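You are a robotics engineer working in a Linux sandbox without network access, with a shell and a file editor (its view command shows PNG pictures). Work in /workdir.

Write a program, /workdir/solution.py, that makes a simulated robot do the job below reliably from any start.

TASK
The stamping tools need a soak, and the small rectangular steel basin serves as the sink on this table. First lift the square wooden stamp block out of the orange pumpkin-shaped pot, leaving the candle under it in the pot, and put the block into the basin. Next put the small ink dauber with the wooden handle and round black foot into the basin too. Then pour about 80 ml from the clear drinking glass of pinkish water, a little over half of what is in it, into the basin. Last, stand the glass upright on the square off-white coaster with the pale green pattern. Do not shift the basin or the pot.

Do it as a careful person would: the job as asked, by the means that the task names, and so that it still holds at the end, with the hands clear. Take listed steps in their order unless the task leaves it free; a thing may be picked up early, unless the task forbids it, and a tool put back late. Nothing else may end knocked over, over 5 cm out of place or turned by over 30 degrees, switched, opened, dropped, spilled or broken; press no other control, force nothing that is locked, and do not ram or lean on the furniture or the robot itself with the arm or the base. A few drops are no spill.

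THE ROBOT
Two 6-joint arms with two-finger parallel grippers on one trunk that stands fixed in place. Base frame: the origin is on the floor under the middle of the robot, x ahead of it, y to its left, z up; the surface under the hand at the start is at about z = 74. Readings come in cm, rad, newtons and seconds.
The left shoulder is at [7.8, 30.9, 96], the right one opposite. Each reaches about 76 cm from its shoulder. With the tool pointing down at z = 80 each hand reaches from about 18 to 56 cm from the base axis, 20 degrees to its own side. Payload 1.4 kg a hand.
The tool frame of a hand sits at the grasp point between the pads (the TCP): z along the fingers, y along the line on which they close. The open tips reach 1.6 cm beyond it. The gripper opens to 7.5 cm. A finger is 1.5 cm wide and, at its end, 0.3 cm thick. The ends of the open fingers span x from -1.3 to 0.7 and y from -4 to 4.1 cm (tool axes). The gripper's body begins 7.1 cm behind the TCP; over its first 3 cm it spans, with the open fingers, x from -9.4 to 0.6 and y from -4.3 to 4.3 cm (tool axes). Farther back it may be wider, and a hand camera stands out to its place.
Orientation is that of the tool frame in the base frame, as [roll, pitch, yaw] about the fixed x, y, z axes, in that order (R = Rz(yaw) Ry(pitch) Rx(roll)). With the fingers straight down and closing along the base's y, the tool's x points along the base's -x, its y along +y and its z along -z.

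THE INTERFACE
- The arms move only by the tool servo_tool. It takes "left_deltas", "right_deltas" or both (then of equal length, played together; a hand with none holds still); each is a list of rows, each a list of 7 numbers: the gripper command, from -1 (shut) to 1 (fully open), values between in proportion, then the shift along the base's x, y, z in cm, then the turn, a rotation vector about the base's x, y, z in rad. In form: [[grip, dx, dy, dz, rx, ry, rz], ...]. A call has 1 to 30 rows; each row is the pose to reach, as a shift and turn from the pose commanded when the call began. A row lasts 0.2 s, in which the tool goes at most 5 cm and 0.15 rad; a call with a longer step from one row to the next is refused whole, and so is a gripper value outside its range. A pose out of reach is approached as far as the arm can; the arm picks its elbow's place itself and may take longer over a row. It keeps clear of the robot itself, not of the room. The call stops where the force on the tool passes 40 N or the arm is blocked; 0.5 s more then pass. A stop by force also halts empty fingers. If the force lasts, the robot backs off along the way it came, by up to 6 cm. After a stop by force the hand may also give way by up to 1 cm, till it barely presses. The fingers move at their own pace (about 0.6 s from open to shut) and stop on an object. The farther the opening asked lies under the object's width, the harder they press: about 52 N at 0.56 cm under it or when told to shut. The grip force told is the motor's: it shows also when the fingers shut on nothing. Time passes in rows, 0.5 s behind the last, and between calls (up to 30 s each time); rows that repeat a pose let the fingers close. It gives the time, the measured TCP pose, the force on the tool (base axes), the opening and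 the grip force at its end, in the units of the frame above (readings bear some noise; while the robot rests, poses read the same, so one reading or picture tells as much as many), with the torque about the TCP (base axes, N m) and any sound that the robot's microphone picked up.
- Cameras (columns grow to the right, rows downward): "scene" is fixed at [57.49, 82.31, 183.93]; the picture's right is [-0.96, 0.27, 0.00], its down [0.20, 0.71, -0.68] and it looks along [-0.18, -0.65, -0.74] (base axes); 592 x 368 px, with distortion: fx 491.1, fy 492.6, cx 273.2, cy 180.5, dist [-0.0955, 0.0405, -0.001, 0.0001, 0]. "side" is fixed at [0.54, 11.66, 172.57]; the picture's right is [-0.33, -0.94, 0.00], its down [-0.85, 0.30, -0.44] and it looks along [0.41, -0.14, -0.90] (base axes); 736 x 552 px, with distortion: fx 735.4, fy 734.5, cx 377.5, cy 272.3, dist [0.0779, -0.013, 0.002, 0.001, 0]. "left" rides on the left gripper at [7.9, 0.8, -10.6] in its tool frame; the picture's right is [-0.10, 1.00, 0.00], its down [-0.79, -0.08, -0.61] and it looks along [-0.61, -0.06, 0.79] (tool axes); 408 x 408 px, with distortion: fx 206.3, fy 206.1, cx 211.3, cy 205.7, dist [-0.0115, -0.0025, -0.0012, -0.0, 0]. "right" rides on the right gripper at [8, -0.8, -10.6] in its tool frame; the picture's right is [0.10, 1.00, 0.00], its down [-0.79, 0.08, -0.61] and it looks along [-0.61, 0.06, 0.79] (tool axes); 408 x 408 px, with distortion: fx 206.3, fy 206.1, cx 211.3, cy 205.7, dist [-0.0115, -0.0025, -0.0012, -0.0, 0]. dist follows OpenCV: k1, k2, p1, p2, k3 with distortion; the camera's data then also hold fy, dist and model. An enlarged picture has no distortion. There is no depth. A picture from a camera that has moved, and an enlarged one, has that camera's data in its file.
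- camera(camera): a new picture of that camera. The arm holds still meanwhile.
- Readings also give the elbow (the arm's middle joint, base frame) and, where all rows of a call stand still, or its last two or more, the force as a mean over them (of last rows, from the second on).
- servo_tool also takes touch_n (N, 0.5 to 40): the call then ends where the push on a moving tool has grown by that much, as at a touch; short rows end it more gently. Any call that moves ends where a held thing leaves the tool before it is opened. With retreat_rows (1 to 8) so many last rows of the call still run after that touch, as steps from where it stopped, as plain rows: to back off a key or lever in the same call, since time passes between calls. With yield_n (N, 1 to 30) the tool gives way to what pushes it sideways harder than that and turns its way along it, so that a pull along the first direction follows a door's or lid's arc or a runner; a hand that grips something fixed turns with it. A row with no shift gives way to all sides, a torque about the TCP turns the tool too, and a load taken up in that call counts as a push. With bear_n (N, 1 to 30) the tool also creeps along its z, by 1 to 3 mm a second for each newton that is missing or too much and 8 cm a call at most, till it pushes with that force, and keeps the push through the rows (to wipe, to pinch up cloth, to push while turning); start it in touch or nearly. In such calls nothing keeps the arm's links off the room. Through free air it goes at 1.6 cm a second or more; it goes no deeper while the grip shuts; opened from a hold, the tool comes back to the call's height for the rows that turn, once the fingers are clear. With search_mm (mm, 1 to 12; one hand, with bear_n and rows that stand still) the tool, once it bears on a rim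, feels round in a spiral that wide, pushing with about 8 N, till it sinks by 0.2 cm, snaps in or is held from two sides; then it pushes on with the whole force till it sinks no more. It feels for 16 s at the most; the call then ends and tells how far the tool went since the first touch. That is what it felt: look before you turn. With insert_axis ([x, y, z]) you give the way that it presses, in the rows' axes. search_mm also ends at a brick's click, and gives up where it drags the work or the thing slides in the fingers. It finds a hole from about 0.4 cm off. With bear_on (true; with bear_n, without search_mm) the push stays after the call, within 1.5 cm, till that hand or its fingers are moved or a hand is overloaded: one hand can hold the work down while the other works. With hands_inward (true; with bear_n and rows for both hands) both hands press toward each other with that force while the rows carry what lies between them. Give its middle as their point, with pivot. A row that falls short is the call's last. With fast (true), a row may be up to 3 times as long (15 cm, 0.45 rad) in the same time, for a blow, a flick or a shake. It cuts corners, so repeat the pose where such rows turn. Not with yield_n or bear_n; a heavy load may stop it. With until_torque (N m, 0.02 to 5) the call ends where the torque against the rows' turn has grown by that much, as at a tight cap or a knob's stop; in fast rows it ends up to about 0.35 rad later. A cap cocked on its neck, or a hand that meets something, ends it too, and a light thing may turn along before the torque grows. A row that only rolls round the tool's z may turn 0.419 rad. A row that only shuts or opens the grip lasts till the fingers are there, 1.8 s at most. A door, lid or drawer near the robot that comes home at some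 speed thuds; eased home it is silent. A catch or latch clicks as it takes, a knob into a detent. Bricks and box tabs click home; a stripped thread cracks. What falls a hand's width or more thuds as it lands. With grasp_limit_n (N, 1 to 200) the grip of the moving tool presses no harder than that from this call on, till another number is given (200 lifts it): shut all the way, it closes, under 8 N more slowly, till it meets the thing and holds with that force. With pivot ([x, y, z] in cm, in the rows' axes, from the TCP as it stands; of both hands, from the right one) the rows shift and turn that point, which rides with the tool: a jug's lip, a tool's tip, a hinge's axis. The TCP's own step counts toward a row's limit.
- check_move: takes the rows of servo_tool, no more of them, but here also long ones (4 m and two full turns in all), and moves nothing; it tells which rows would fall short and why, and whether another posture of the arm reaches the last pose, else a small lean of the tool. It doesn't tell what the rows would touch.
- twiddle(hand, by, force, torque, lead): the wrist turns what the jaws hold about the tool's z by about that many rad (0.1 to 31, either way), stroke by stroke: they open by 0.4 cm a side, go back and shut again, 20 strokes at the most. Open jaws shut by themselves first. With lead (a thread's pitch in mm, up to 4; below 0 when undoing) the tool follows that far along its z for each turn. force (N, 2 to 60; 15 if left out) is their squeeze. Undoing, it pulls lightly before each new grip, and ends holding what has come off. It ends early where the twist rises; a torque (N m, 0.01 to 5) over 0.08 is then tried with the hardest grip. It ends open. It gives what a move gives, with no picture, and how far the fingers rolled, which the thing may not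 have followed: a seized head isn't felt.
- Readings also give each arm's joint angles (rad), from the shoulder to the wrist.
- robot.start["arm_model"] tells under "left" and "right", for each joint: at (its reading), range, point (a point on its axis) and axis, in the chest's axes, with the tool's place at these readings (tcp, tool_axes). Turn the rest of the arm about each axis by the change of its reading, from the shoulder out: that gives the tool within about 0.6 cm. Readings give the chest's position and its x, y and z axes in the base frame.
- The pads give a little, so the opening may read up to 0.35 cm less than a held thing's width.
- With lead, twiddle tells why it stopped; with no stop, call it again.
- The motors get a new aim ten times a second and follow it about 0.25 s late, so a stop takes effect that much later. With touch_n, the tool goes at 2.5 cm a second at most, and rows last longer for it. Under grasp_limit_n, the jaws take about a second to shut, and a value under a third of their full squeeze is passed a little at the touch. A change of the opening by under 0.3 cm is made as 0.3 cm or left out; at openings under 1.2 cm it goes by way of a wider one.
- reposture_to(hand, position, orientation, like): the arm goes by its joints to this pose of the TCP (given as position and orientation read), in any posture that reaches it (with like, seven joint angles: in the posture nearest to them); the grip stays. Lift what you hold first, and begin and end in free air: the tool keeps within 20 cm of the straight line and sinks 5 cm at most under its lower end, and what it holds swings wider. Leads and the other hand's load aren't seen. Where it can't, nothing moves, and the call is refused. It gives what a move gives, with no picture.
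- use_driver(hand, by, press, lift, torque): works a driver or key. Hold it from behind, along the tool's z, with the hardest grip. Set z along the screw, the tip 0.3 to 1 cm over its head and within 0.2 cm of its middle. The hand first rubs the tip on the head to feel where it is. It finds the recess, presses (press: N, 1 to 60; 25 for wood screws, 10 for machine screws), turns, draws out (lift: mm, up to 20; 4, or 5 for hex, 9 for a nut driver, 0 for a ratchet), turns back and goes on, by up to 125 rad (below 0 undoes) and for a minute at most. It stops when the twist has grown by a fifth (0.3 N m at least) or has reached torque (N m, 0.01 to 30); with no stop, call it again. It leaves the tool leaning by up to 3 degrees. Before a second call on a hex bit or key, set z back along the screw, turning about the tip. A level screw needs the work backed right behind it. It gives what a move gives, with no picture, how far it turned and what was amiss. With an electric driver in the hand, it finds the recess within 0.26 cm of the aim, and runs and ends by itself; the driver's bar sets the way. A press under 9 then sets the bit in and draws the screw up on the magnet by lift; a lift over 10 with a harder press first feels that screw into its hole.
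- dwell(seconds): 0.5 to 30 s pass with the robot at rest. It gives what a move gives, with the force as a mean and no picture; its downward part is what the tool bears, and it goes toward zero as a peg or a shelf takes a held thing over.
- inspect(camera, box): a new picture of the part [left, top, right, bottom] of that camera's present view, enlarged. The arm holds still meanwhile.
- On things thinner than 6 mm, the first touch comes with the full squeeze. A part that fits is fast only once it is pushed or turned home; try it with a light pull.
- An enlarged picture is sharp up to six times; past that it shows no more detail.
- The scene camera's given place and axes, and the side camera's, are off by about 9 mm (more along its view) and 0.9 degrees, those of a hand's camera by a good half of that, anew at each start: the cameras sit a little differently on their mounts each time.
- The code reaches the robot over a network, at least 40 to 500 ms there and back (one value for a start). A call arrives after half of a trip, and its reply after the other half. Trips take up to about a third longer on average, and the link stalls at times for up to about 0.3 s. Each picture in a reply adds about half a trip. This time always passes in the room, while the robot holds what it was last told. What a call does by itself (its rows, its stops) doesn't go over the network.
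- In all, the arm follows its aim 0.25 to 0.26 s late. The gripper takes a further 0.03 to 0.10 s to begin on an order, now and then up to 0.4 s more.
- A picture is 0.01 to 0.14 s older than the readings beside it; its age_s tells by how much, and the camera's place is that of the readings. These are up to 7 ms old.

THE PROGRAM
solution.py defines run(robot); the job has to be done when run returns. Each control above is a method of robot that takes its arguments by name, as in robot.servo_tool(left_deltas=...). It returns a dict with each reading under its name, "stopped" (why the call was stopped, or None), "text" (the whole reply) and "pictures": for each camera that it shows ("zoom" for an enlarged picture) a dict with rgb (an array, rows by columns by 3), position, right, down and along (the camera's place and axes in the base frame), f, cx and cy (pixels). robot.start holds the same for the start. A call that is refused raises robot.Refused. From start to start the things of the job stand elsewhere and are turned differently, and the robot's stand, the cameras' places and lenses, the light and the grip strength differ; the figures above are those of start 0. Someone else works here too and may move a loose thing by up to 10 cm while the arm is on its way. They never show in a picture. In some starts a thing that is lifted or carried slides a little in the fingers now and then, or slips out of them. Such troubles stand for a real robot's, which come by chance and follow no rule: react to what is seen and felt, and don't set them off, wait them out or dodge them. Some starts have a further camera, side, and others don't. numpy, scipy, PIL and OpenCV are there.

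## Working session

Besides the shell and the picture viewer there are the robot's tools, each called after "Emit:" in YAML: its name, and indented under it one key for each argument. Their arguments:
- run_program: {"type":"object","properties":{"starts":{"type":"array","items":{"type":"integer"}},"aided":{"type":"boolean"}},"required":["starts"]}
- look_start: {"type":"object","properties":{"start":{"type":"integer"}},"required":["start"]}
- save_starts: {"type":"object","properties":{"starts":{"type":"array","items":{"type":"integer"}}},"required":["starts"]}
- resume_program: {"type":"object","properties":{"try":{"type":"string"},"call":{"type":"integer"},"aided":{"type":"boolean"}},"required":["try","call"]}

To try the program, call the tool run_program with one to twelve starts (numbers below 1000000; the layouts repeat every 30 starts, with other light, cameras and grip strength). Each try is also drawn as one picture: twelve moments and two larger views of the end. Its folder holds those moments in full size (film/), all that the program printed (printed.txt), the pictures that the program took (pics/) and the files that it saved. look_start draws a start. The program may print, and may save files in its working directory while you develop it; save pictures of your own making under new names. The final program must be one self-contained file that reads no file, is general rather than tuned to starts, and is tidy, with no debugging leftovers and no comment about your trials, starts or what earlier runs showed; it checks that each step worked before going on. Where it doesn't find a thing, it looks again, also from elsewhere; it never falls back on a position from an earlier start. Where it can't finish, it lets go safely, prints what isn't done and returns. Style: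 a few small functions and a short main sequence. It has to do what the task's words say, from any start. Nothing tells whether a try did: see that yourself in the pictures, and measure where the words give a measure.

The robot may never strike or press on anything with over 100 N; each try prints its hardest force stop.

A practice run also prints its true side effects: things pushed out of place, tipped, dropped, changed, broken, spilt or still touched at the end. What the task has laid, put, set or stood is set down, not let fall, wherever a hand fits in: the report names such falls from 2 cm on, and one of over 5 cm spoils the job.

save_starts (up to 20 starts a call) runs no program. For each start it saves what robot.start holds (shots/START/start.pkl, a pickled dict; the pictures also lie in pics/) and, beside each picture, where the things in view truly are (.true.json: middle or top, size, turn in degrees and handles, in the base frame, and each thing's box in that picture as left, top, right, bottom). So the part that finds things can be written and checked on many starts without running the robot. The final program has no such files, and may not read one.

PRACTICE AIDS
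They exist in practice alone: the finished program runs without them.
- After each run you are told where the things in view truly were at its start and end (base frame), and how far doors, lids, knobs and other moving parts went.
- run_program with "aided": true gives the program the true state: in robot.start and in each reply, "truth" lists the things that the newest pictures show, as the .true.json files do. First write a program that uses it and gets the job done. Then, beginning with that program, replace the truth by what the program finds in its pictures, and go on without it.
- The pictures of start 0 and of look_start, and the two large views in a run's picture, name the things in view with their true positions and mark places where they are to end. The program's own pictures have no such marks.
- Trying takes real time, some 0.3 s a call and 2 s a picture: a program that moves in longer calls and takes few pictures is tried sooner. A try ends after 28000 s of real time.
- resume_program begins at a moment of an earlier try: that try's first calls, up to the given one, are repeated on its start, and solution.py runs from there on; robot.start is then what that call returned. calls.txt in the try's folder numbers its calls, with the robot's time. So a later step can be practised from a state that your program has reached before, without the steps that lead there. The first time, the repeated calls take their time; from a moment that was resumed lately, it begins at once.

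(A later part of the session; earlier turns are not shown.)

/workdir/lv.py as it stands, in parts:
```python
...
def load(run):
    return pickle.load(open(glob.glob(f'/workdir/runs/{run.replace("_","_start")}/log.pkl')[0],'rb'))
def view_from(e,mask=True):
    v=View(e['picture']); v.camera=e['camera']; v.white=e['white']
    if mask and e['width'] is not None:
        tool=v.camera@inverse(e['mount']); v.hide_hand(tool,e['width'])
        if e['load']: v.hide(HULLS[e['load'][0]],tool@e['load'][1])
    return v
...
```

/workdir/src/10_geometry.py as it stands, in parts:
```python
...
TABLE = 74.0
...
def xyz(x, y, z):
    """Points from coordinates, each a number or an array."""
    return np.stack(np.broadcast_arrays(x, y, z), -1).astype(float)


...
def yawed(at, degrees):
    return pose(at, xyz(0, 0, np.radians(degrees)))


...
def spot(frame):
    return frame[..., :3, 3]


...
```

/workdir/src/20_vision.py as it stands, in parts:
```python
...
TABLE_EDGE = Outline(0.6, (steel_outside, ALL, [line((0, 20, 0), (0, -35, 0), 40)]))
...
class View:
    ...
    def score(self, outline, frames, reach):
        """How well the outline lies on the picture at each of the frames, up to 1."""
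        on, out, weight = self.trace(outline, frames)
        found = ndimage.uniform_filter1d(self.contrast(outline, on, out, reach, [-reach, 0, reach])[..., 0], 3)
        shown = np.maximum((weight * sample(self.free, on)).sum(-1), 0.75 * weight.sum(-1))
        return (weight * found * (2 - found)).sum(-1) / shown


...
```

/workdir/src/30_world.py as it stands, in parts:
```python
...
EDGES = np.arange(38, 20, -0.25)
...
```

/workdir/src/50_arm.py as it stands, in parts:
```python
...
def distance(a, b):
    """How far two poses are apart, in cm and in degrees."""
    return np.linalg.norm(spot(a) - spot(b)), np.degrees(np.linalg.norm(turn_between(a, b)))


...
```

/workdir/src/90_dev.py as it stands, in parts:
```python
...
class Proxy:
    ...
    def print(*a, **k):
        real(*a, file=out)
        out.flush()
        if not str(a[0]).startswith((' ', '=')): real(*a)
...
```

```bash
cd /workdir && cat src/20_vision.py src/25_water.py
```

```text
# ---------------------------------------------------------------- seeing
# A thing is found by laying its outline over a picture and scoring the contrast along it. Each test
# gets the log colours just inside, on and just outside the outline.

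def soft(value, scale):
    """The value squeezed to between -1 and 1."""
    return value / (np.abs(value) + scale)


def warmth(colour):
    return colour[..., 0] - colour[..., 2]


def pinkness(colour):
    return colour[..., 0] + colour[..., 2] - 2 * colour[..., 1]


def any_edge(inside, on, outside):
    return soft(np.maximum(np.abs(inside - outside).max(-1) - 0.08, 0), 0.3)


def dark_line(inside, on, outside):
    return soft(np.maximum((np.minimum(inside, outside) - on).mean(-1), -0.03), 0.15)


def any_line(inside, on, outside):
    ridge, step = np.abs((2 * on - inside - outside).mean(-1)), np.abs((inside - outside).mean(-1))
    return soft(np.maximum(ridge - 0.5 * step - 0.04, 0), 0.12)


def edge_or_line(inside, on, outside):
    return np.maximum(any_edge(inside, on, outside), any_line(inside, on, outside))


def dark_inside(inside, on, outside):
    return soft((outside - inside).mean(-1), 0.5)


def dark_foot(inside, on, outside):
    return soft((outside - on).mean(-1), 0.2)


def steel_inside(inside, on, outside):
    return soft((outside - inside).mean(-1), 0.25) * (warmth(inside) < 0.6)


def steel_outside(inside, on, outside):
    return steel_inside(outside, on, inside)


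def wood_inside(inside, on, outside):
    return soft(np.abs(warmth(outside) - 0.55) - np.abs(warmth(inside) - 0.55), 0.25)


def cream_inside(inside, on, outside):
    return soft(warmth(inside) - warmth(outside), 0.04) * (np.abs(inside - outside).max(-1) < 0.45)


def pink_inside(inside, on, outside):
    return soft(pinkness(inside - outside), 0.06) * (np.abs(warmth(inside - outside)) < 0.3)


ALL, NEAR, FAR = 0, 1, -1


class Outline:
    """Anticlockwise curves on a thing, each with its test and the side of the thing on which it counts."""

    def __init__(self, detail, *parts):
        curves = [curve for _, _, group in parts for curve in group]
        counts = [sum(map(len, group)) for _, _, group in parts]
        self.detail, self.tests, self.ends = detail, [part[0] for part in parts], np.cumsum(counts)[:-1]
        self.side = np.repeat([part[1] for part in parts], counts)
        self.points = np.concatenate(curves)
        self.along = unit(np.concatenate([np.gradient(curve, axis=0) for curve in curves]))
        self.middle = xyz(0, 0, self.points[:, 2].mean())


def mirrored(*curves):
    return [*curves] + [curve[::-1] * (1, -1, 1) for curve in curves]


def flower(z):
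    """The print on the block's top."""
    angle = np.linspace(0, 2 * np.pi, 40, endpoint=False)
    radius = 1.08 + 0.57 * np.abs(np.cos(2.5 * angle)) ** 0.85
    return xyz(radius * np.cos(angle), radius * np.sin(angle), z)


OPEN_FINGERS = Outline(0.1, (dark_inside, ALL, mirrored(
    line((0.6, 4.55, -1.0), (0.6, 4.09, 1.2)), line((0.6, 4.03, 1.5), (0.6, 3.89, 1.5), 3),
    line((0.4, 3.85, 1.4), (-1.1, 3.85, 1.3), 5), line((-1.5, 3.85, 1.0), (-3.4, 3.85, -1.0)))))
TABLE_EDGE = Outline(0.6, (steel_outside, ALL, [line((0, 20, 0), (0, -35, 0), 40)]))
# A thing's frame lies in the middle of its foot; round things face the camera with their x.
OUTLINES = {
    "pot": Outline(0.45, (dark_inside, ALL, [arc(6.2, 11.4)])),
    "block": Outline(
        0.14, (any_edge, FAR, [rounded(1.97, 1.97, 0.25, 2.3, 56)]), (dark_line, ALL, [flower(2.4)]),
        (dark_line, NEAR, sides(1.9, 1.9, 0.3, 0.15))),
    "dauber": Outline(
        0.15, (wood_inside, ALL, mirrored(line((0, 0.85, 3.4), (0, 1.19, 5.8)), arc(1.67, 1.3, 85, 125, 4),
                                          line((0, 1.12, 6.1), (0, 0.67, 6.9), 3), arc(0.62, 7, 125, 172, 3))),
        (any_edge, ALL, [arc(1.68, 0.65, -65, 65, 9)]), (dark_inside, ALL, [arc(1.68, 0, -65, 65, 9)])),
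    "basin": Outline(
        0.17, (any_line, NEAR, [rounded(7.38, 4.88, 1.2, 6)]), (steel_inside, FAR, [rounded(7.33, 4.83, 1.2, 6)]),
        (dark_foot, NEAR, [rounded(7.5, 5, 1.3, 0.1, 32)]), (steel_outside, FAR, [rounded(7.2, 4.7, 1.1, 2.2, 16)])),
    "glass": Outline(
        0.16, (dark_line, ALL, [arc(3.85, 9.1, 0, 354, 60)]), (pink_inside, ALL, [arc(3.4, 1.1, -70, 70, 20)])),
    "coaster": Outline(0.2, (cream_inside, ALL, sides(4.76, 4.76, 0.4, 0.5))),
}
# Colours as ranges of brightness, warmth and pinkness against the table's (natural logs), and the
# share of a patch that should show them.
BARE = ((-0.45, -0.05, -0.04), (0.15, 0.04, 0.04), 0.55)
STEEL = ((-1.9, -0.24, -0.06), (0.25, 0.08, 0.07), 0.8)
SHADED_STEEL = ((-1.9, -0.25, -0.07), (-0.12, 0.25, 0.07), 0.55)
ORANGE = ((-1.6, 1.0, -2.5), (0.4, 3.5, 0), 0.8)
WOOD = ((-1.3, 0.3, -0.3), (0.2, 0.95, 0.02), 0.8)
PINK = ((-1.0, -0.06, 0.03), (-0.02, 0.3, 0.3), 0.6)
CREAM = ((-0.15, 0.035, -0.05), (0.35, 0.17, 0.035), 0.8)
# The colours on each thing and round it.
PATCHES = {
    "pot": [(arc(7.4, 10.1, count=16), ORANGE)],
    "block": [(arc(0.55, 2.4, count=6), WOOD)],
    "dauber": [(line((0, 0, 1.8), (0, 0, 6.5)), WOOD), (arc(2.6, 3.5, 60, 300, 12) * (1.8, 1, 1), BARE)],
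    "basin": [(rounded(5.5, 3, 0.8, 6, 16), STEEL), (rounded(11, 8.5, 4.7, 3, 24), (*BARE[:2], 0.72)),
              (rounded(6.7, 4.2, 1, 5.6, 16), SHADED_STEEL)],
    "glass": [(np.concatenate([arc(3.4, z, -55, 55, 6) for z in (1.5, 2.1)]), PINK)],
    "coaster": [(rounded(3.9, 3.9, 0.4, 0.6, 16), CREAM), (rounded(5.9, 5.9, 1, 0, 16), BARE)],
}
# Points that enclose each thing.
HULLS = {
    "pot": np.concatenate([arc(9.2, 5, count=12), arc(7, 11.6, count=12)]),
    "block": np.concatenate([side for z in (0, 2.4) for side in sides(2, 2, 0, z, 3)]),
    "dauber": np.concatenate([arc(r, z, 0, 330, 12) for r, z in ((1.7, 0), (1.7, 1.3), (1.15, 6), (0.6, 7))]),
    "basin": np.concatenate([rounded(7.5, 5, 1.2, z, 24) for z in (0, 6)]),
    "glass": np.concatenate([arc(3.5 + 0.05 * z, z, 0, 340, 18) for z in (0, 3, 6, 9.2)]),
    "coaster": rounded(4.8, 4.8, 0.1, 0.6, 24),
}
# The turn after which an outline repeats, and the spacing of the places at which it is sought.
SYMMETRY = {"block": 360, "basin": 180, "coaster": 90}
GRAIN = {"pot": 1.0, "block": 0.35, "dauber": 0.5, "basin": 0.9, "glass": 0.5, "coaster": 1.0}
FINGER = np.array([(0.7, 0, 1.6), (0.7, 0.3, 1.6), (-1.1, 0, 1.5), (0.7, 0.9, -1), (-3.4, 0, -1),
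                   (-9.4, 0, -4), (0.7, 0, -7), (0.7, 2.5, -7), (0.7, 2.4, -5)])


def sample(image, pixels, border=cv2.BORDER_CONSTANT):
    flat = pixels.reshape(-1, pixels.shape[-2], 2).astype(np.float32)
    found = cv2.remap(image, flat, None, cv2.INTER_LINEAR, borderMode=border)
    return found.reshape(pixels.shape[:-1] + image.shape[2:])


def in_batches(rate, items, size=150):
    return np.concatenate([rate(items[k:k + size]) for k in range(0, len(items), size)])


class View:
    """One picture with its camera, and a mask of what is free of the hand and its load."""

    def __init__(self, picture):
        self.lens = np.array([[picture["f"], 0, picture["cx"]],
                              [0, picture.get("fy", picture["f"]), picture["cy"]], [0, 0, 1]])
        self.rgb = np.ascontiguousarray(picture["rgb"])
        if picture.get("dist") is not None:
            self.rgb = cv2.undistort(self.rgb, self.lens, np.asarray(picture["dist"], float))
        self.camera = pose(picture["position"])
        self.camera[:3, :3] = np.column_stack([picture["right"], picture["down"], picture["along"]])
        self.free = np.ones(self.rgb.shape[:2], np.float32)
        self.blurred = {}
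        self.white = self.eye = self.read = self.mount = None

    def pixels(self, points, frame=np.eye(4)):
        seen = carried(inverse(self.camera) @ frame, points) @ self.lens.T
        return (seen[..., :2] / np.maximum(seen[..., 2:], 0.5)).astype(np.float32)

    def scale(self, point):
        """Pixels to the centimetre at that point."""
        return self.lens[0, 0] / np.linalg.norm(point - spot(self.camera))

    def hide(self, points, frame):
        hull = cv2.convexHull(np.round(self.pixels(points, frame)).astype(np.int32))
        cv2.fillConvexPoly(self.free, hull, 0)
        cv2.polylines(self.free, [hull], True, 0, round(self.lens[0, 0] / 40))

    def without(self, points, frame):
        view = copy(self)
        view.free = self.free.copy()
        view.hide(points, frame)
        return view

    def hide_hand(self, tool, width):
        for side in (1, -1):
            self.hide((FINGER + (0, width / 2, 0)) * (1, side, 1), tool)
        self.hide(xyz(*choices([-9.4, 0.6], [-9, 9], [-5.5, -10])), tool)

    def colours(self, pixels, blur):
        """The log colours at these pixels."""
        blur = round(blur * 4) / 4
        if blur not in self.blurred:
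            self.blurred[blur] = np.log(cv2.GaussianBlur(self.rgb.astype(np.float32), (0, 0), blur) + 10)
        return sample(self.blurred[blur], pixels, cv2.BORDER_REPLICATE)

    def shows(self, points, frames):
        """The share of the points that is in view at each of the frames."""
        return sample(self.free, self.pixels(points, frames)).mean(-1)

    def overlooks(self, name, frame, share):
        """Whether that share of a thing is in view there, and from above."""
        outline = OUTLINES[name]
        sight = unit(spot(inverse(frame) @ self.camera) - outline.middle)
        return self.shows(outline.points, frame) > share and sight[2] > 0.4

    def table_colour(self, otherwise):
        pixels = self.pixels(xyz(*choices(np.arange(33, 64), np.arange(-46, 36), TABLE)))
        found = self.colours(pixels, 1)[sample(self.free, pixels) > 0.5]
        found = found[np.abs(warmth(found)) < 0.4]
        if len(found) < 30:
            return otherwise
        return np.median(found[found[:, 1] > np.percentile(found[:, 1], 85) - 0.35], 0)

    def likeness(self, patches, frames):
        """From 0 to 1, how far the patches show their colours at each of the frames."""
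        result = 1.0
        for points, (low, high, share) in patches:
            pixels = self.pixels(points, frames)
            colour, free = self.colours(pixels, 1) - self.white, sample(self.free, pixels)
            tone = xyz(colour[..., 1], warmth(colour), pinkness(colour))
            hits = (((tone > low) & (tone < high)).all(-1) * free).sum(-1)
            result = result * np.minimum(hits / np.maximum(free.sum(-1), 0.5 * len(points)) / share, 1)
        return result

    def trace(self, outline, frames):
        """The outline's pixels at each of the frames, their outward directions, and how far each counts."""
        on = self.pixels(outline.points, frames)
        out = unit((self.pixels(outline.points + 0.1 * outline.along, frames) - on)[..., ::-1] * np.float32([-1, 1]))
        sight = unit(spot(inverse(frames) @ self.camera)[:, None] - outline.points)
        faces = (sight * np.cross(outline.along, UP)).sum(-1) - 0.12
        return on, out, np.where(outline.side == ALL, 1, np.clip(0.5 + 10 * outline.side * faces, 0, 1))

    def contrast(self, outline, on, out, reach, offsets):
        """The tests' results across the outline; offsets and reach are in pixels."""
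        across = on[..., None, :] + np.float32(offsets)[:, None] * out[..., None, :]
        lead = round(reach / (offsets[1] - offsets[0]))
        parts = np.split(self.colours(across, 0.45 * reach), outline.ends, 1)
        found = [test(part[..., :-2 * lead, :], part[..., lead:-lead, :], part[..., 2 * lead:, :])
                 for test, part in zip(outline.tests, parts)]
        return np.concatenate(found, 1) * sample(self.free, across[..., lead:-lead, :])

    def score(self, outline, frames, reach):
        """How well the outline lies on the picture at each of the frames, up to 1."""
        on, out, weight = self.trace(outline, frames)
        found = ndimage.uniform_filter1d(self.contrast(outline, on, out, reach, [-reach, 0, reach])[..., 0], 3)
        shown = np.maximum((weight * sample(self.free, on)).sum(-1), 0.75 * weight.sum(-1))
        return (weight * found * (2 - found)).sum(-1) / shown


def refine(view, outline, frames, shift, turn=(2, 2, 5), rounds=16):
    """Draws each of the frames to the nearest edges that pass the tests; gives the frames and their scores."""
    sight = spot(inverse(frames) @ view.camera) - outline.middle
    scale = view.lens[0, 0] / np.median(np.linalg.norm(sight, axis=1))
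    reach = max(1.4, outline.detail * scale)
    stretch = shift * np.eye(3) + 0.02 * sight[:, :, None] * unit(sight)[:, None]

    def moved(steps):
        shifts = np.einsum("...ij,...j->...i", stretch, steps[..., :3])
        return frames @ pose(outline.middle + shifts, steps[..., 3:] * np.radians(turn)) @ pose(-outline.middle)

    steps = np.zeros((len(frames), 6))
    for spread in np.geomspace(max(shift * scale, reach), 0.6 * reach, rounds):
        on, out, weight = view.trace(outline, moved(steps))
        count = int(5 * spread / reach) + 3
        offsets = np.arange(-count, count + 1) * reach / 2
        nearness = np.exp(-(offsets[2:-2] / spread) ** 2 / 2)
        pull = np.maximum(view.contrast(outline, on, out, reach, offsets), 0) ** 3 * nearness
        miss = pull @ offsets[2:-2] / (pull.sum(-1) + 1e-9)
        weight = weight * soft(pull.sum(-1), 0.02) / (spread ** 2 + miss ** 2)
        slope = ((view.pixels(outline.points, moved(steps + 0.1 * np.eye(6)[:, None])) - on) * out).sum(-1) / 0.1
        normal = np.einsum("ibp,bp,jbp->bij", slope, weight, slope) + np.eye(6)
        wanted = np.einsum("ibp,bp->bi", slope, weight * miss) - steps
        steps += 1.3 * np.linalg.solve(normal, wanted[..., None])[..., 0]
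    return moved(steps), view.score(outline, moved(steps), reach) - 0.002 * (steps ** 2).sum(1)


def facing(view, at):
    """Upright frames whose x points to the camera."""
    towards = spot(view.camera) - at
    return yawed(at, np.degrees(np.arctan2(towards[..., 1], towards[..., 0])))


def search(view, name, places, guess, benefit, keep=30):
    """The best fit of a thing at one of the places, and its score; benefit excuses wrong colours."""
    grain, outline = GRAIN[name], OUTLINES[name]
    index, yaw = choices(np.arange(len(places)), yaw_of(guess) + np.arange(0, SYMMETRY.get(name, 1), 10))

    def placed(picks):
        return yawed(places[index[picks]], yaw[picks]) if name in SYMMETRY else facing(view, places[index[picks]])

    def colour(frames):
        return benefit + (1 - benefit) * view.likeness(PATCHES[name], frames)

    alike = in_batches(lambda picks: colour(placed(picks)), np.arange(len(index)), 2000)
    likely = np.argsort(-alike)[:min(12000, max(keep, np.sum(alike > 0.4)))]
    frames, at, turn = placed(likely), places[index[likely]], yaw[likely]
    reach = max(1.5, 0.75 * grain * view.scale(at.mean(0)))
    scores, starts = alike[likely] * in_batches(lambda some: view.score(outline, some, reach), frames), []
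    for _ in range(keep):
        starts.append(np.argmax(scores))
        near = np.linalg.norm(at - at[starts[-1]], axis=1) < 1.2 * grain
        scores[near & (np.abs(turn - turn[starts[-1]]) < 15)] = -1
    frames, scores = refine(view, outline, frames[starts], 0.7 * grain)
    scores *= colour(frames)
    return frames[np.argmax(scores)], scores.max()


# ---------------------------------------------------------------- the glass from close by, and its water

GLASS_FLOOR, GLASS_TAPER = 1.13, 0.049
GLASS_WALLS = Outline(
    0.1, (edge_or_line, ALL, [arc(3.85, 9.1, 0, 352, 45), *mirrored(line((0.85, 3.83, 8.6), (0.78, 3.46, 1), 14))]),
    (any_edge, ALL, [arc(3.47, 0.05, -72, 72, 24), arc(3.4, GLASS_FLOOR, -55, 55, 16)]))
# The near and the far edge of the water's surface: each is sharp, and it is pinker below than above.
SHORES = [arc(1, 0, 60, -60, 25), arc(1, 0, 125, 235, 25)]
WATER_LINES = [Outline(0.07, (any_edge, ALL, SHORES)), Outline(0.2, (pink_inside, ALL, SHORES))]


def bore(height):
    """The inner radius of the glass."""
    return 3.27 + GLASS_TAPER * height


def tilt_keeping(water):
    """The tilt in degrees at which just so many ml stay in the glass."""
    x, z = choices(np.arange(-3.8, 3.8, 0.05), np.arange(GLASS_FLOOR + 0.025, 9.2, 0.05))
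    slices = 2 * np.sqrt(np.maximum(bore(z) ** 2 - x ** 2, 0)) * 0.05 ** 2
    leaves_at = np.degrees(np.arctan2(9.2 - z, bore(9.2) - x))
    order = np.argsort(-np.minimum(leaves_at, 90))
    return np.interp(water, np.cumsum(slices[order]), leaves_at[order])


def fit_glass(view, expected):
    """The pose of the glass near the expected one, in which it may have slid or swung, and its score."""
    sight = spot(inverse(expected) @ view.camera)
    spin = yawed((0, 0, 0), np.degrees(np.arctan2(sight[1], sight[0])))
    expected = expected @ spin
    ahead, up, swing = choices([-0.7, 0, 0.7], np.arange(-1, 1.1, 0.5), np.radians(np.arange(-12, 13, 4)))
    starts = expected @ pose(xyz(ahead, 0, 8 + up), xyz(0, swing, 0)) @ pose(-8 * UP)
    frames, scores = refine(view, GLASS_WALLS, starts, 0.35, (2.5, 2.5, 0.1))
    scores -= 0.06 * np.linalg.norm(carried(frames - expected, HULLS["glass"]), axis=-1).mean(-1)
    frames, scores = refine(view, GLASS_WALLS, frames[np.argsort(-scores)[:3]], 0.15, (1.5, 1.5, 0.1))
    return frames[np.argmax(scores)] @ inverse(spin), scores.max()


def water_in(view, glass, expected):
    """The ml in the upright glass, by the ring where the surface meets the wall, and the score of that ring."""
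    level, roll, pitch = choices(np.arange(GLASS_FLOOR + 0.4, 7.5, 0.04), *[np.arange(-3, 4, 1.5)] * 2)
    water = np.pi / 3 / GLASS_TAPER * (bore(level) ** 3 - bore(GLASS_FLOOR) ** 3)
    rings = facing(view, carried(glass, xyz(0, 0, level))) @ pose(turn=np.radians(xyz(roll, pitch, 0)))
    rings[:, :3, :2] *= bore(level)[:, None, None]
    scores = 0
    for lines in WATER_LINES:
        reach = max(1.4, lines.detail * view.scale(spot(glass)))
        scores = scores + in_batches(lambda some: view.score(lines, some, reach), rings)
    best = np.argmax(scores - 0.004 * (roll ** 2 + pitch ** 2) - ((water - expected) / 100) ** 2)
    return water[best], scores[best]
```

```bash
cd /workdir && cat src/90_dev.py; cat build.sh; cat i9.py; ls runs | tail -20
```

```text
# DEV APPENDIX
import pickle, sys, time, traceback
np.set_printoptions(precision=2, suppress=True, linewidth=220)
NAMES = {'block': 'flower rubber stamp', 'dauber': 'ink dauber', 'basin': 'cleaner tank', 'glass': 'dye cup', 'coaster': 'coaster blank', 'pot': 'pumpkin bowl'}
INJECT = {}
LOG, STATE = [], dict(truth={}, n=0, clock=0)


def tilt_of(frame):
    return np.degrees(np.arccos(np.clip(frame[..., 2, 2], -1, 1)))


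def _hp(t):
    return '(%5.1f %5.1f %5.1f h%4.0f p%3.0f)' % (*spot(t), heading_of(t), np.degrees(np.arccos(np.clip(-t[2, 2], -1, 1))))


def _fr(t):
    return '(%5.1f %5.1f %5.1f y%4.0f t%3.0f)' % (*spot(t), yaw_of(t), tilt_of(t))


def _true(n):
    t = STATE['truth'].get(NAMES[n])
    return '' if t is None else 'true(%5.1f %5.1f %5.1f y%4.0f t%3.0f)' % (*t['centre'][:2], t['foot_top_z'][0], t['yaw'], t.get('tilt', 0))


class Proxy:
    def __init__(self, robot):
        self.r, self.start, self.Refused = robot, robot.start, robot.Refused

    def __getattr__(self, name):
        def call(**kw):
            if name == 'servo_tool' and STATE.get('holding') in INJECT:
                rows = next(iter(kw.values()))
                if INJECT[STATE['holding']] == 'mid' and len(rows) >= 12:
                    for row in rows[len(rows) // 2:][:3]: row[0] = 0.6
                    print('INJECT', INJECT.pop(STATE['holding']), STATE['holding'])
                elif INJECT[STATE['holding']] == 'lift' and STATE.get('lifted', 0) > 1.5:
                    rows += [list(rows[-1]) for _ in range(6)]
                    for row in rows[1:3]: row[0] = 0.6
                    print('INJECT', INJECT.pop(STATE['holding']), STATE['holding'])
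            o = getattr(self.r, name)(**kw)
            STATE['n'] += 1
            STATE['clock'] = o.get('clock', STATE['clock'])
            if 'truth' in o:
                STATE['truth'] = {t['name']: t for t in o['truth']}
                for k, t in STATE['truth'].items():
                    old = STATE.setdefault('was', {}).get(k)
                    if old is not None and k in NAMES.values() and k not in STATE.get('touched', ()) and np.linalg.norm(np.subtract(old, t['centre'])[:2]) > 1.2:
                        print('MOVED', k, STATE['n'], np.round(old, 1), np.round(t['centre'], 1))
                    STATE['was'][k] = t['centre']
            if (o['stopped'] or 'reach' in o['text'] or 'sound' in o['text'] or 'hear' in o['text'] or 'thud' in o['text']):
                print('   !!', STATE['n'], '|', ' '.join(l for l in o['text'].split('\n') if not l.startswith(('left_', 'right_', 'chest', 'clock', 'right joints', 'left joints')))[:300])
            return o
        return call


def _wrap(owner, name, after=None, before=None):
    old = getattr(owner, name) if owner is not None else globals()[name]

    def new(*a, **k):
        if before: before(*a, **k)
        r = old(*a, **k)
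        if after: after(r, *a, **k)
        return r
    if owner is None: globals()[name] = new
    else: setattr(owner, name, new)


def _view_of(view, eye, picture):
    view.entry = dict(n=STATE['n'], eye=eye.name, picture=picture, camera=view.camera, mount=eye.mount, told=eye.told, at=dict(eye.world.at),
                      load=getattr(eye, 'load', None), width=getattr(eye, 'width', None), truth=STATE['truth'], found=[], step=STATE.get('step'))
    LOG.append(view.entry)
    if view.entry['load'] and view.lens[0, 0] < 210:
        print('     %d held %s %s %s' % (STATE['n'], eye.load[0], _fr(eye.tool @ eye.load[1]), _true(eye.load[0])))


def _search(r, view, name, area, guess, *a):
    view.entry['found'].append((name, r[0], r[1], view.camera))
    print('     %d %s %s %-7s %.2f %s %s' % (view.entry['n'], view.eye[0], 'Z' if view.lens[0, 0] > 210 else ' ', name, r[1], _fr(r[0]), _true(name)))


def _take(world, name, seen, view):
    if name in world.at:
        miss, _, w = world.misfit(name, seen, view)
        print('        take %s chi %.1f miss %s' % (name, miss @ w @ miss, miss[:3]))


def _before_follow(arm, poses):
    STATE['holding'] = arm.load and arm.load[0]
    if arm.load: STATE['lifted'] = spot(arm.tool @ arm.load[1])[2] - spot(arm.origin)[2]


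def _follow(r, arm, poses, **k):
    if arm.load:
        STATE.setdefault('touched', set()).add(NAMES[arm.load[0]])
        ws = STATE.setdefault('ws', [])
        if not ws or abs(ws[-1] - arm.width) > 0.05: ws.append(round(arm.width, 2))
    print('  %d t%.0f %s %2d %s -> %s d%s w%.2f F%s fix%s %s' % (STATE['n'], STATE['clock'], arm.name[0], len(poses), _hp(poses[-1]), _hp(arm.tool), spot(arm.tool) - spot(poses[-1]), arm.width,
          np.round(arm.reply[arm.name + '_ft_force']), np.round(arm.world.errors[arm.name] @ leverage(arm.name, arm.read) * [1, 1, 1, 57.3, 57.3, 57.3], 1), k or ''))


def _step(name):
    def before(*a, **k):
        STATE['step'] = name + ' ' + ' '.join(x for x in a if isinstance(x, str))
        print('==', STATE['step'], 'cpu %.0f' % time.process_time())
    return before


_wrap(Eye, 'view_of', _view_of)
_wrap(None, 'search', _search)
_wrap(Eye, 'view', lambda view, eye: view.entry.update(white=view.white))
_wrap(Eye, 'zoom', lambda view, *a: view.entry.update(white=view.white))
_wrap(World, 'take_in', before=_take)
_wrap(Arm, 'follow', _follow, _before_follow)
for _n in ('survey', 'approach', 'pick_up', 'close_on', 'set_down', 'pour', 'tip', 'water_held', 'onto_coaster', 'let_go'): _wrap(None, _n, before=_step(_n))


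def _fit(r, view, expected):
    view.entry['glass'] = (r[0], r[1], view.camera, expected)
    h = view.mount @ inverse(view.camera) @ r[0]
    print('     %d fit %.2f moved %.2f %.1f rim %s pitch %.1f roll %.1f %s %s' % (view.entry['n'], r[1], *distance(expected, r[0]), carried(h, np.array([[0, 0, 9.2]]))[0],
          np.degrees(np.arctan2(-h[0, 2], -h[2, 2])), np.degrees(h[1, 2]), _fr(r[0]), _true('glass')))


def _water(r, view, glass, expected):
    view.entry['water'] = (r[0], r[1], glass)
    print('water %.0f (%.2f)' % r)


_wrap(None, 'fit_glass', _fit)
_wrap(None, 'water_in', _water)
_wrap(None, 'tip', lambda r, arm, spout, onset, tilt: print('tilt %.1f -> %.1f' % (tilt, r)))
_wrap(View, 'likeness', lambda r, view, patches, f: patches is WOOD_IN_BASIN and print('     wood %.3f' % view.likeness([(patches[0][0], (*WOOD[:2], 1))], f)))
SHIFT = {}


def _shift(when):
    def before(arm, name, *a):
        if SHIFT.get(name, (None,))[0] == when:
            step = SHIFT.pop(name)[1]
            for n in [name] + (['pot'] if name == 'block' else ['block'] if name == 'basin' and arm.world.within('block', 'basin') else []):
                arm.world.at[n] = nudged(arm.world.at[n], np.array([*step[:2], 0, 0, 0, np.radians(step[2])]))
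            print('SHIFT', name, when, step)
            if when == 'verify':
                arm.move(raised(arm.tool, 4))
                arm.move(pose((*step[:2], 0)) @ arm.tool)
                arm.move(raised(arm.tool, -4))
    return before


_wrap(None, 'approach', before=_shift('approach'))
_wrap(Arm, 'verify', lambda r, arm, name: r or print('verify failed', name), _shift('verify'))
_run = run


def run(robot):
    STATE['truth'] = {t['name']: t for t in robot.start.get('truth', [])}
    global print
    real, out, lines = print, open('log.txt', 'w'), []

    def print(*a, **k):
        real(*a, file=out)
        out.flush()
        if not str(a[0]).startswith((' ', '=')): real(*a)
    try:
        _run(Proxy(robot))
    except Exception:
        print(traceback.format_exc()[-700:])
    pickle.dump(LOG, open('log.pkl', 'wb'))
    import resource
    print('end clock %.0f cpu %.0f mem %d widths' % (STATE['clock'], time.process_time(), resource.getrusage(resource.RUSAGE_SELF).ru_maxrss // 1024), STATE.get('ws'))
#!/bin/bash
# usage: build.sh [dev]
cd /workdir
python - "$1" <<'P'
import glob,sys
fs=sorted(glob.glob('src/[0-8]*.py'))+(['src/90_dev.py'] if sys.argv[1]=='dev' else [])
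s='\n\n\n'.join(open(f).read().strip('\n') for f in fs)+'\n'
compile(s,'solution.py','exec'); open('solution.py','w').write(s); print(len(s.split('\n')),'lines')
P
from lv import *
from types import SimpleNamespace as NS
r,n,edge=sys.argv[1],int(sys.argv[2]),float(sys.argv[3])
e=[e for e in load(r) if e['n']<=n][-1]; W=World(); W.at=dict(e['at']); W.edge=edge
if 'errors' in e: W.errors,W.edge=e['errors'],e['edge']
print(e['n'],W.edge,{k:(spot(f).round(1),round(yaw_of(f))) for k,f in W.at.items()})
for h in HANDS:
    arm=NS(name=h,world=W)
    for side in (-1,1):
        o=f'{h[0]} {side:2d}'
        for p in range(30,66,5):
            held=hold('glass',p,side); c=plan_pick(arm,'glass',held)[0]
            o+=f' |{p} {c:5.1f}'+(f' {plan_pour(arm,held)[0]:5.1f} {plan_onto_coaster(arm,held)[0]:3.0f}' if c<100 else ' '*10)
        print(o)
026_start316
026_start317
026_start318
026_start320
026_start321
026_start323
027_start310
027_start313
027_start317
028_start310
029_start310
030_start313
031_start313
032_start313
033_start317
034_start119
034_start310
034_start313
034_start52
034_start56
```

```bash
cd /workdir && cat lv.py | head -40; ls runs/*/log.pkl | wc -l; ls runs/*/log.pkl | tail -50 | tr '\n' ' '; df -h . | tail -1
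```

```text
# usage: lv.py out run:n,n,n run:n ... : sheet of logged pictures with the fits drawn
from dev import *
def load(run):
    return pickle.load(open(glob.glob(f'/workdir/runs/{run.replace("_","_start")}/log.pkl')[0],'rb'))
def view_from(e,mask=True):
    v=View(e['picture']); v.camera=e['camera']; v.white=e['white']
    if mask and e['width'] is not None:
        tool=v.camera@inverse(e['mount']); v.hide_hand(tool,e['width'])
        if e['load']: v.hide(HULLS[e['load'][0]],tool@e['load'][1])
    return v
if __name__=='__main__':
  ims=[]
  for a in sys.argv[2:]:
    r,ns=a.split(':'); ns=ns.split(',')
    for e in load(r):
        if ns==['all'] or str(e['n']) in ns:
            v=view_from(e); im=v.rgb[...,::-1].copy()
            for name,f,s,cam in e['found']:
                v.camera=cam
                if s>0.15: draw(v,OUTLINES[name],f,im,(0,0,255) if s>SIGHTING[name][0] else (255,0,0))
            if e['load']:
                v.camera=e['camera']; draw(v,OUTLINES[e['load'][0]],v.camera@inverse(e['mount'])@e['load'][1],im,(0,255,0))
            ims.append((f"{r}:{e['n']} {e['eye'][0]} {e['step']}",im))
  c=min(len(ims),3 if len(ims)<10 else 4); sheet(ims,c,sys.argv[1],*([408,408] if c<4 else [340,340]))
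98
runs/017_start28/log.pkl runs/018_start31/log.pkl runs/018_start33/log.pkl runs/018_start35/log.pkl runs/018_start37/log.pkl runs/019_start31/log.pkl runs/019_start33/log.pkl runs/019_start35/log.pkl runs/019_start37/log.pkl runs/020_start41/log.pkl runs/020_start42/log.pkl runs/020_start43/log.pkl runs/020_start44/log.pkl runs/020_start45/log.pkl runs/020_start46/log.pkl runs/020_start47/log.pkl runs/020_start48/log.pkl runs/020_start49/log.pkl runs/023_start40/log.pkl runs/023_start50/log.pkl runs/023_start51/log.pkl runs/023_start52/log.pkl runs/023_start53/log.pkl runs/023_start54/log.pkl runs/023_start55/log.pkl runs/023_start56/log.pkl runs/024_start117/log.pkl runs/024_start118/log.pkl runs/024_start119/log.pkl runs/024_start120/log.pkl runs/024_start121/log.pkl runs/024_start122/log.pkl runs/024_start123/log.pkl runs/024_start124/log.pkl runs/025_start126/log.pkl runs/025_start128/log.pkl runs/025_start134/log.pkl runs/025_start135/log.pkl runs/025_start139/log.pkl runs/025_start142/log.pkl runs/025_start146/log.pkl runs/025_start149/log.pkl runs/027_start310/log.pkl runs/027_start313/log.pkl runs/027_start317/log.pkl runs/034_start119/log.pkl runs/034_start310/log.pkl runs/034_start313/log.pkl runs/034_start52/log.pkl runs/034_start56/log.pkl /dev/vda        252G  6.1G   76G   8% /
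```

```bash
cd /workdir && cat > e1.py <<'E'
from lv import *
import sys
def edge(v):
    yaws=np.arange(-4, 4.1, 0.5)
    S=np.array([v.score(TABLE_EDGE, yawed(xyz(EDGES, 0, TABLE), yaw), 3) for yaw in yaws]); s=S.max(0)
    k=np.argmax(s>0.8*s.max())
    return EDGES[k]-0.3, s.max(), yaws[S[:,k].argmax()]
for r in sys.argv[1:]:
    r=r.split('/')[1].replace('start','')
    L=load(r)
    e=L[0]
    if 'white' not in e or e['eye']!='right': continue
    v=view_from(e); a=edge(v)
    first=[]
    for x in L[1:]:
        if x['eye']!='right': break
        first.append(x)
    z=first[-1]
    v.camera=z['camera'].copy() if distance(z['camera'],e['camera'])[1]<10 else None
    b=edge(v) if v.camera is not None else (0,0,0)
    pot=[x['at']['pot'] for x in L if 'pot' in x['at']]
    tr=[x['truth'].get('pumpkin bowl') for x in L if x['truth'].get('pumpkin bowl')]
    print(r,len(first),'a %.1f %.2f y%.1f'%a,'b %.1f %.2f y%.1f'%b,'pot0 %.1f potN %.1f'%(spot(pot[min(len(pot)-1,len(first))])[0]-13.7,spot(pot[-1])[0]-13.7),'true %.1f'%(tr[0]['centre'][0]-13.7) if tr else '')
E
./build.sh dev; python e1.py $(ls runs/02[0345]*/log.pkl runs/034*/log.pkl)
```

```text
1559 lines
020_41 6 a 28.7 0.86 y1.0 b 28.7 0.85 y1.0 pot0 28.8 potN 28.6 true 28.3
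020_42 5 a 28.7 0.80 y-3.0 b 28.9 0.82 y-2.5 pot0 29.3 potN 28.6 true 28.3
020_43 6 a 34.0 0.88 y-2.0 b 33.7 0.88 y-1.5 pot0 33.4 potN 33.4 true 33.3
020_44 6 a 29.4 0.91 y3.0 b 27.9 0.92 y3.0 pot0 28.0 potN 28.7 true 28.3
020_45 6 a 31.7 0.88 y-4.0 b 29.9 0.89 y-4.0 pot0 30.2 potN 29.3 true 28.3
020_46 6 a 28.7 0.81 y-4.0 b 28.9 0.84 y-3.5 pot0 29.8 potN 28.6 true 28.3
020_47 6 a 28.7 0.92 y2.5 b 28.2 0.91 y2.5 pot0 27.7 potN 28.5 true 28.3
020_48 6 a 33.5 0.91 y1.0 b 33.2 0.91 y1.0 pot0 33.5 potN 33.7 true 33.3
020_49 6 a 35.2 0.92 y-0.5 b 33.7 0.92 y0.0 pot0 33.3 potN 33.9 true 33.3
023_40 6 a 31.2 0.88 y1.0 b 27.2 0.90 y2.0 pot0 28.5 potN 28.0 true 28.3
023_50 6 a 30.7 0.78 y-4.0 b 29.2 0.79 y-4.0 pot0 29.6 potN 29.3 true 28.3
023_51 6 a 29.7 0.88 y-1.5 b 28.9 0.88 y-1.0 pot0 28.9 potN 28.5 true 28.3
023_52 6 a 26.4 0.74 y2.0 b 30.2 0.72 y1.5 pot0 29.0 potN 28.7 true 28.3
023_53 6 a 24.7 0.35 y2.5 b 29.4 0.39 y3.0 pot0 28.5 potN 29.1 true 28.3
023_54 5 a 34.2 0.91 y-1.5 b 34.7 0.91 y-1.5 pot0 34.4 potN 33.5 true 33.3
023_55 6 a 28.9 0.78 y0.0 b 27.7 0.80 y0.0 pot0 29.1 potN 28.1 true 28.3
023_56 5 a 36.2 0.46 y-4.0 b 34.7 0.53 y-4.0 pot0 34.8 potN 33.7 true 33.3
024_117 6 a 34.2 0.91 y1.0 b 32.2 0.91 y1.5 pot0 33.6 potN 33.4 
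024_118 6 a 27.2 0.82 y3.0 b 28.9 0.85 y3.0 pot0 28.9 potN 28.6 
024_119 5 a 33.2 0.91 y-1.5 b 35.0 0.92 y-1.5 pot0 35.0 potN 34.1 
024_120 6 a 28.9 0.89 y0.5 b 28.4 0.89 y0.5 pot0 28.3 potN 28.3 
024_121 6 a 30.7 0.92 y-3.5 b 28.9 0.91 y-2.5 pot0 28.2 potN 27.7 
024_122 6 a 35.5 0.91 y-3.5 b 34.5 0.91 y-3.5 pot0 35.8 potN 33.6 
024_123 6 a 29.2 0.91 y2.0 b 27.9 0.91 y2.0 pot0 28.7 potN 27.5 
024_124 6 a 29.7 0.82 y-2.0 b 28.9 0.83 y-2.0 pot0 29.3 potN 27.8 
025_126 6 a 28.2 0.82 y-1.5 b 29.7 0.81 y-2.0 pot0 30.2 potN 29.4 
025_128 6 a 30.4 0.90 y-1.5 b 29.2 0.91 y-1.5 pot0 29.3 potN 28.1 
025_134 6 a 29.4 0.92 y3.5 b 27.2 0.90 y3.5 pot0 27.7 potN 27.5 
025_135 6 a 31.7 0.91 y-4.0 b 28.7 0.91 y-3.5 pot0 29.7 potN 28.0 
025_139 6 a 35.2 0.91 y-0.5 b 33.2 0.91 y0.5 pot0 33.2 potN 33.0 
025_142 6 a 26.7 0.72 y2.0 b 30.2 0.71 y1.5 pot0 29.2 potN 28.7 
025_146 6 a 35.7 0.53 y-4.0 b 34.7 0.58 y-4.0 pot0 34.8 potN 33.3 
025_149 6 a 33.0 0.92 y-0.5 b 35.0 0.92 y-1.0 pot0 36.0 potN 34.2 
034_119 5 a 33.2 0.91 y-1.5 b 35.0 0.91 y-1.5 pot0 35.0 potN 34.0 true 33.3
034_310 6 a 31.4 0.88 y0.5 b 27.7 0.89 y1.0 pot0 28.7 potN 28.0 true 28.3
034_313 4 a 34.0 0.88 y-2.0 b 33.2 0.88 y-1.0 pot0 33.9 potN 34.2 true 33.3
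034_52 6 a 26.4 0.81 y2.0 b 30.2 0.80 y1.5 pot0 29.1 potN 29.1 true 28.3
034_56 5 a 36.2 0.46 y-4.0 b 34.7 0.53 y-4.0 pot0 34.8 potN 32.9 true 33.3
```

```bash
cd /workdir && cat i8.py; python i8.py 2>&1 | tail -70
```

```text
import glob,re,numpy as np
fit=re.compile(r'fit ([\d.]+) moved ([\d.]+) ([\d.]+) rim \[ *([-\d.]+) +([-\d.]+) +([-\d.]+) *\] pitch ([-\d.]+) roll ([-\d.]+)')
mv=re.compile(r'^  (\d+) t\d+ ([lr]) +\d+ \(.*p *(\d+)\) ->.* w([\d.]+) F')
held=re.compile(r'held glass \(.* t *(\d+)\) ')
out=[]
for d in sorted(glob.glob('runs/01[5-9]_*')+glob.glob('runs/0[23]*_*')):
    try: t=open(d+'/log.txt').read()
    except: continue
    if '== close_on glass' not in t: continue
    t=t.split('== close_on glass')[1].split('== set_down')[0]
    parts=re.split(r'== (?:approach basin|water_held|approach coaster)',t)
    F=[[float(x) for x in m] for m in fit.findall(t)]
    F0=[[float(x) for x in m] for m in fit.findall(parts[0])]
    if len(F0)<2 or len(parts)<3: continue
    W=[[float(m[4]) for m in map(mv.match,p.split('\n')) if m and float(m[4])<2] for p in parts]
    dips=[int(m[1]) for m in map(re.compile(r'.*held glass \([^)]* t *(\d+)\)').match,parts[1].split('\n')) if m]
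    a=F0[-1]; n=len(F0); 
    if len(F)<=n: continue
    b=F[n]; c=F[-1]
    out.append((F0[0][6],'%-13s w %.2f %.2f %.2f %.2f | pitch %4.1f %4.1f %4.1f %4.1f | rimz %5.2f %5.2f %5.2f %5.2f rimx %5.2f| dip %d'%(d[5:],W[0][0],W[0][-1],W[1][-1],[w for w in W if w][-1][-1],F0[0][6],a[6],b[6],c[6],F0[-2][5],a[5],b[5],c[5],a[3],max(dips or [0]))))
for o in sorted(out): print(o[1])
019_start33   w 0.57 0.57 0.57 0.57 | pitch 18.4 18.4 18.8 18.2 | rimz -1.47 -1.61 -1.48 -1.60 rimx -1.01| dip 2
018_start33   w 0.57 0.57 0.57 0.55 | pitch 18.8 19.0 19.6 18.6 | rimz -1.54 -1.59 -1.62 -1.66 rimx -1.25| dip 2
024_start123  w 0.61 0.61 0.59 0.59 | pitch 19.7 19.5 19.6 19.5 | rimz -1.40 -1.81 -1.79 -1.80 rimx -1.30| dip 2
024_start120  w 0.60 0.60 0.60 0.56 | pitch 19.8 20.0 20.3 21.4 | rimz -1.87 -1.97 -2.03 -1.86 rimx -1.37| dip 2
023_start53   w 0.53 0.53 0.53 0.45 | pitch 23.7 23.9 23.7 20.6 | rimz -1.09 -1.62 -1.68 -0.89 rimx -1.09| dip 1
019_start31   w 0.55 0.55 0.55 0.53 | pitch 24.7 24.5 24.1 23.9 | rimz -1.24 -1.49 -1.62 -1.63 rimx -1.16| dip 2
024_start121  w 0.53 0.53 0.53 0.51 | pitch 25.3 24.2 24.2 24.0 | rimz -1.17 -1.44 -1.48 -1.49 rimx -1.17| dip 2
018_start31   w 0.53 0.53 0.53 0.51 | pitch 25.4 24.8 24.5 24.0 | rimz -1.13 -1.34 -1.47 -1.53 rimx -1.14| dip 2
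015_start16   w 0.49 0.53 0.45 0.42 | pitch 28.6 28.2 27.3 27.2 | rimz -0.85 -1.26 -0.91 -0.47 rimx -0.85| dip 2
023_start40   w 0.53 0.53 0.47 0.46 | pitch 29.1 28.8 27.2 27.0 | rimz -1.13 -1.28 -0.80 -0.93 rimx -0.96| dip 1
034_start310  w 0.56 0.56 0.56 0.56 | pitch 29.3 29.0 28.7 28.3 | rimz -1.33 -1.28 -1.48 -1.51 rimx -1.03| dip 2
016_start16   w 0.49 0.49 0.38 0.28 | pitch 29.4 27.9 26.7 24.7 | rimz -0.55 -0.35 -0.06  0.47 rimx -0.46| dip 2
027_start310  w 0.54 0.52 0.52 0.50 | pitch 29.8 29.2 28.9 29.9 | rimz -1.27 -1.32 -1.30 -1.21 rimx -1.02| dip 1
018_start35   w 0.55 0.55 0.50 0.36 | pitch 31.3 30.4 25.5 25.2 | rimz -0.92 -1.64 -0.45  0.06 rimx -1.08| dip 3
020_start42   w 0.74 0.73 0.73 0.68 | pitch 32.5 33.0 33.1 31.0 | rimz -1.06 -2.18 -2.18 -2.12 rimx -1.27| dip 1
020_start46   w 0.59 0.59 0.59 0.59 | pitch 33.4 32.6 32.7 31.9 | rimz -0.70 -1.69 -1.84 -1.86 rimx -1.33| dip 2
024_start117  w 0.56 0.56 0.50 0.48 | pitch 34.2 34.1 29.8 29.1 | rimz -1.15 -1.17 -1.25 -1.05 rimx -1.14| dip 1
024_start124  w 0.62 0.62 0.61 0.58 | pitch 34.5 34.2 34.4 33.4 | rimz -0.49 -1.60 -1.62 -1.74 rimx -1.07| dip 2
020_start44   w 0.65 0.65 0.65 0.53 | pitch 34.6 33.0 33.1 29.9 | rimz -1.03 -1.33 -1.31 -1.07 rimx -0.85| dip 1
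023_start55   w 0.59 0.59 0.55 0.42 | pitch 34.7 34.1 31.6 26.4 | rimz -0.77 -1.23 -1.20 -1.10 rimx -0.87| dip 13
023_start51   w 0.65 0.65 0.61 0.61 | pitch 36.0 34.5 34.5 34.5 | rimz -0.91 -1.07 -1.09 -1.10 rimx -0.74| dip 2
016_start19   w 0.58 0.56 0.56 0.54 | pitch 37.2 37.0 37.3 37.1 | rimz -1.01 -0.84 -0.86 -0.82 rimx -0.79| dip 2
018_start37   w 0.61 0.59 0.59 0.58 | pitch 38.6 38.5 37.4 37.4 | rimz -1.01 -0.87 -1.10 -1.11 rimx -1.01| dip 1
023_start50   w 0.68 0.59 0.52 0.51 | pitch 39.2 36.2 31.9 31.9 | rimz -1.02 -1.08 -1.30 -1.21 rimx -0.94| dip 2
025_start134  w 0.60 0.60 0.60 0.60 | pitch 39.6 38.3 38.0 38.3 | rimz -0.91 -1.10 -1.14 -1.06 rimx -0.84| dip 1
020_start48   w 0.68 0.65 0.65 0.65 | pitch 39.7 38.9 38.2 38.2 | rimz -0.92 -0.84 -0.85 -0.88 rimx -0.73| dip 1
015_start25   w 0.64 0.64 0.64 0.62 | pitch 40.2 38.7 38.5 38.1 | rimz -0.84 -0.87 -1.00 -0.99 rimx -0.83| dip 2
020_start43   w 0.70 0.67 0.67 0.66 | pitch 40.8 39.4 38.8 38.9 | rimz -0.86 -0.93 -1.18 -1.14 rimx -0.77| dip 1
020_start45   w 0.66 0.63 0.63 0.59 | pitch 43.2 42.6 43.1 41.9 | rimz -0.84 -0.65 -0.59 -0.66 rimx -0.56| dip 12
027_start317  w 0.64 0.62 0.56 0.48 | pitch 43.3 46.0 39.6 35.5 | rimz -1.06 -0.89 -0.92 -0.85 rimx -0.78| dip 11
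015_start21   w 0.69 0.66 0.63 0.54 | pitch 43.7 43.5 39.7 39.8 | rimz -0.65 -0.80 -0.90 -0.80 rimx -0.65| dip 1
024_start118  w 0.65 0.62 0.60 0.60 | pitch 43.7 43.2 42.8 42.6 | rimz -0.98 -0.65 -0.77 -0.76 rimx -0.82| dip 3
015_start19   w 0.70 0.66 0.66 0.65 | pitch 44.1 43.1 43.1 42.9 | rimz -0.89 -0.78 -0.90 -0.86 rimx -0.78| dip 2
034_start56   w 0.70 0.68 0.68 0.62 | pitch 44.5 43.4 51.5 42.5 | rimz -0.68 -0.81  0.54 -0.97 rimx -0.75| dip 11
020_start47   w 0.70 0.63 0.55 0.49 | pitch 44.6 41.2 37.0 36.9 | rimz -0.71 -0.72 -0.82 -0.81 rimx -0.90| dip 3
027_start313  w 0.74 0.70 0.70 0.50 | pitch 45.1 45.7 42.9 36.9 | rimz -0.68 -1.01 -0.98 -1.02 rimx -1.02| dip 12
020_start49   w 0.73 0.70 0.68 0.65 | pitch 45.4 41.8 41.9 41.0 | rimz -0.63 -0.92 -0.97 -0.95 rimx -0.87| dip 1
025_start128  w 0.71 0.68 0.68 0.68 | pitch 45.4 49.3 46.8 41.9 | rimz -0.70  0.22 -0.75 -0.99 rimx -0.91| dip 12
025_start135  w 0.58 0.58 0.58 0.54 | pitch 46.7 43.7 43.8 43.9 | rimz -0.75 -0.45 -0.42 -0.39 rimx -0.52| dip 13
025_start146  w 0.69 0.67 0.67 0.62 | pitch 48.7 46.3 51.6 48.2 | rimz -0.97 -1.05 -0.38 -0.73 rimx -0.41| dip 11
025_start139  w 0.70 0.70 0.70 0.67 | pitch 49.2 50.1 48.5 48.7 | rimz -0.58 -0.09 -0.67 -0.57 rimx -0.72| dip 11
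034_start313  w 0.72 0.70 0.70 0.59 | pitch 50.2 50.4 49.1 42.4 | rimz -0.62 -0.45 -0.77 -0.44 rimx -0.59| dip 10
019_start35   w 0.67 0.61 0.61 0.52 | pitch 50.7 50.3 50.5 51.5 | rimz -0.61 -0.31 -0.33  0.60 rimx -0.51| dip 22
023_start56   w 0.74 0.70 0.70 0.70 | pitch 50.7 49.2 49.8 49.2 | rimz -0.58 -0.66 -0.67 -0.68 rimx -0.60| dip 11
024_start122  w 0.75 0.75 0.73 0.70 | pitch 52.1 51.4 50.9 48.1 | rimz -1.06 -0.91 -1.01 -1.37 rimx -0.36| dip 11
034_start119  w 0.99 0.41 0.24 0.00 | pitch 52.9 57.9 50.4 50.4 | rimz -0.71  0.67  1.84  1.84 rimx  0.54| dip 24
024_start119  w 0.88 0.82 0.54 0.48 | pitch 54.0 50.1 37.4 35.2 | rimz -0.90 -0.96 -0.39 -0.08 rimx -0.49| dip 13
025_start126  w 0.81 0.76 0.76 0.73 | pitch 55.2 49.2 47.1 47.1 | rimz -0.67 -1.06 -1.50 -1.49 rimx -0.21| dip 10
023_start52   w 0.72 0.72 0.43 0.36 | pitch 57.4 57.2 43.6 40.9 | rimz -0.99 -0.61  0.25  0.46 rimx -0.34| dip 11
025_start142  w 0.84 0.80 0.66 0.56 | pitch 58.5 57.8 51.6 50.8 | rimz -0.66 -0.58 -0.18 -0.20 rimx -0.37| dip 11
016_start24   w 0.90 0.61 0.61 0.59 | pitch 59.2 50.0 49.9 50.1 | rimz -0.48 -0.61 -0.64 -0.59 rimx -0.33| dip 21
020_start41   w 0.86 0.62 0.45 0.39 | pitch 59.5 51.6 42.4 37.8 | rimz -0.57 -0.72  0.09  0.37 rimx -0.32| dip 21
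015_start24   w 0.80 0.65 0.65 0.63 | pitch 59.9 57.4 57.8 57.3 | rimz -0.73 -0.25 -0.25 -0.25 rimx -0.45| dip 21
025_start149  w 1.02 0.71 0.71 0.54 | pitch 64.5 60.4 60.4 54.9 | rimz -0.91 -0.35 -0.31  0.09 rimx -0.36| dip 21
023_start54   w 0.68 0.67 0.67 0.65 | pitch 65.5 63.2 63.7 64.0 | rimz -0.84 -0.07 -0.00  0.07 rimx -0.20| dip 22
```

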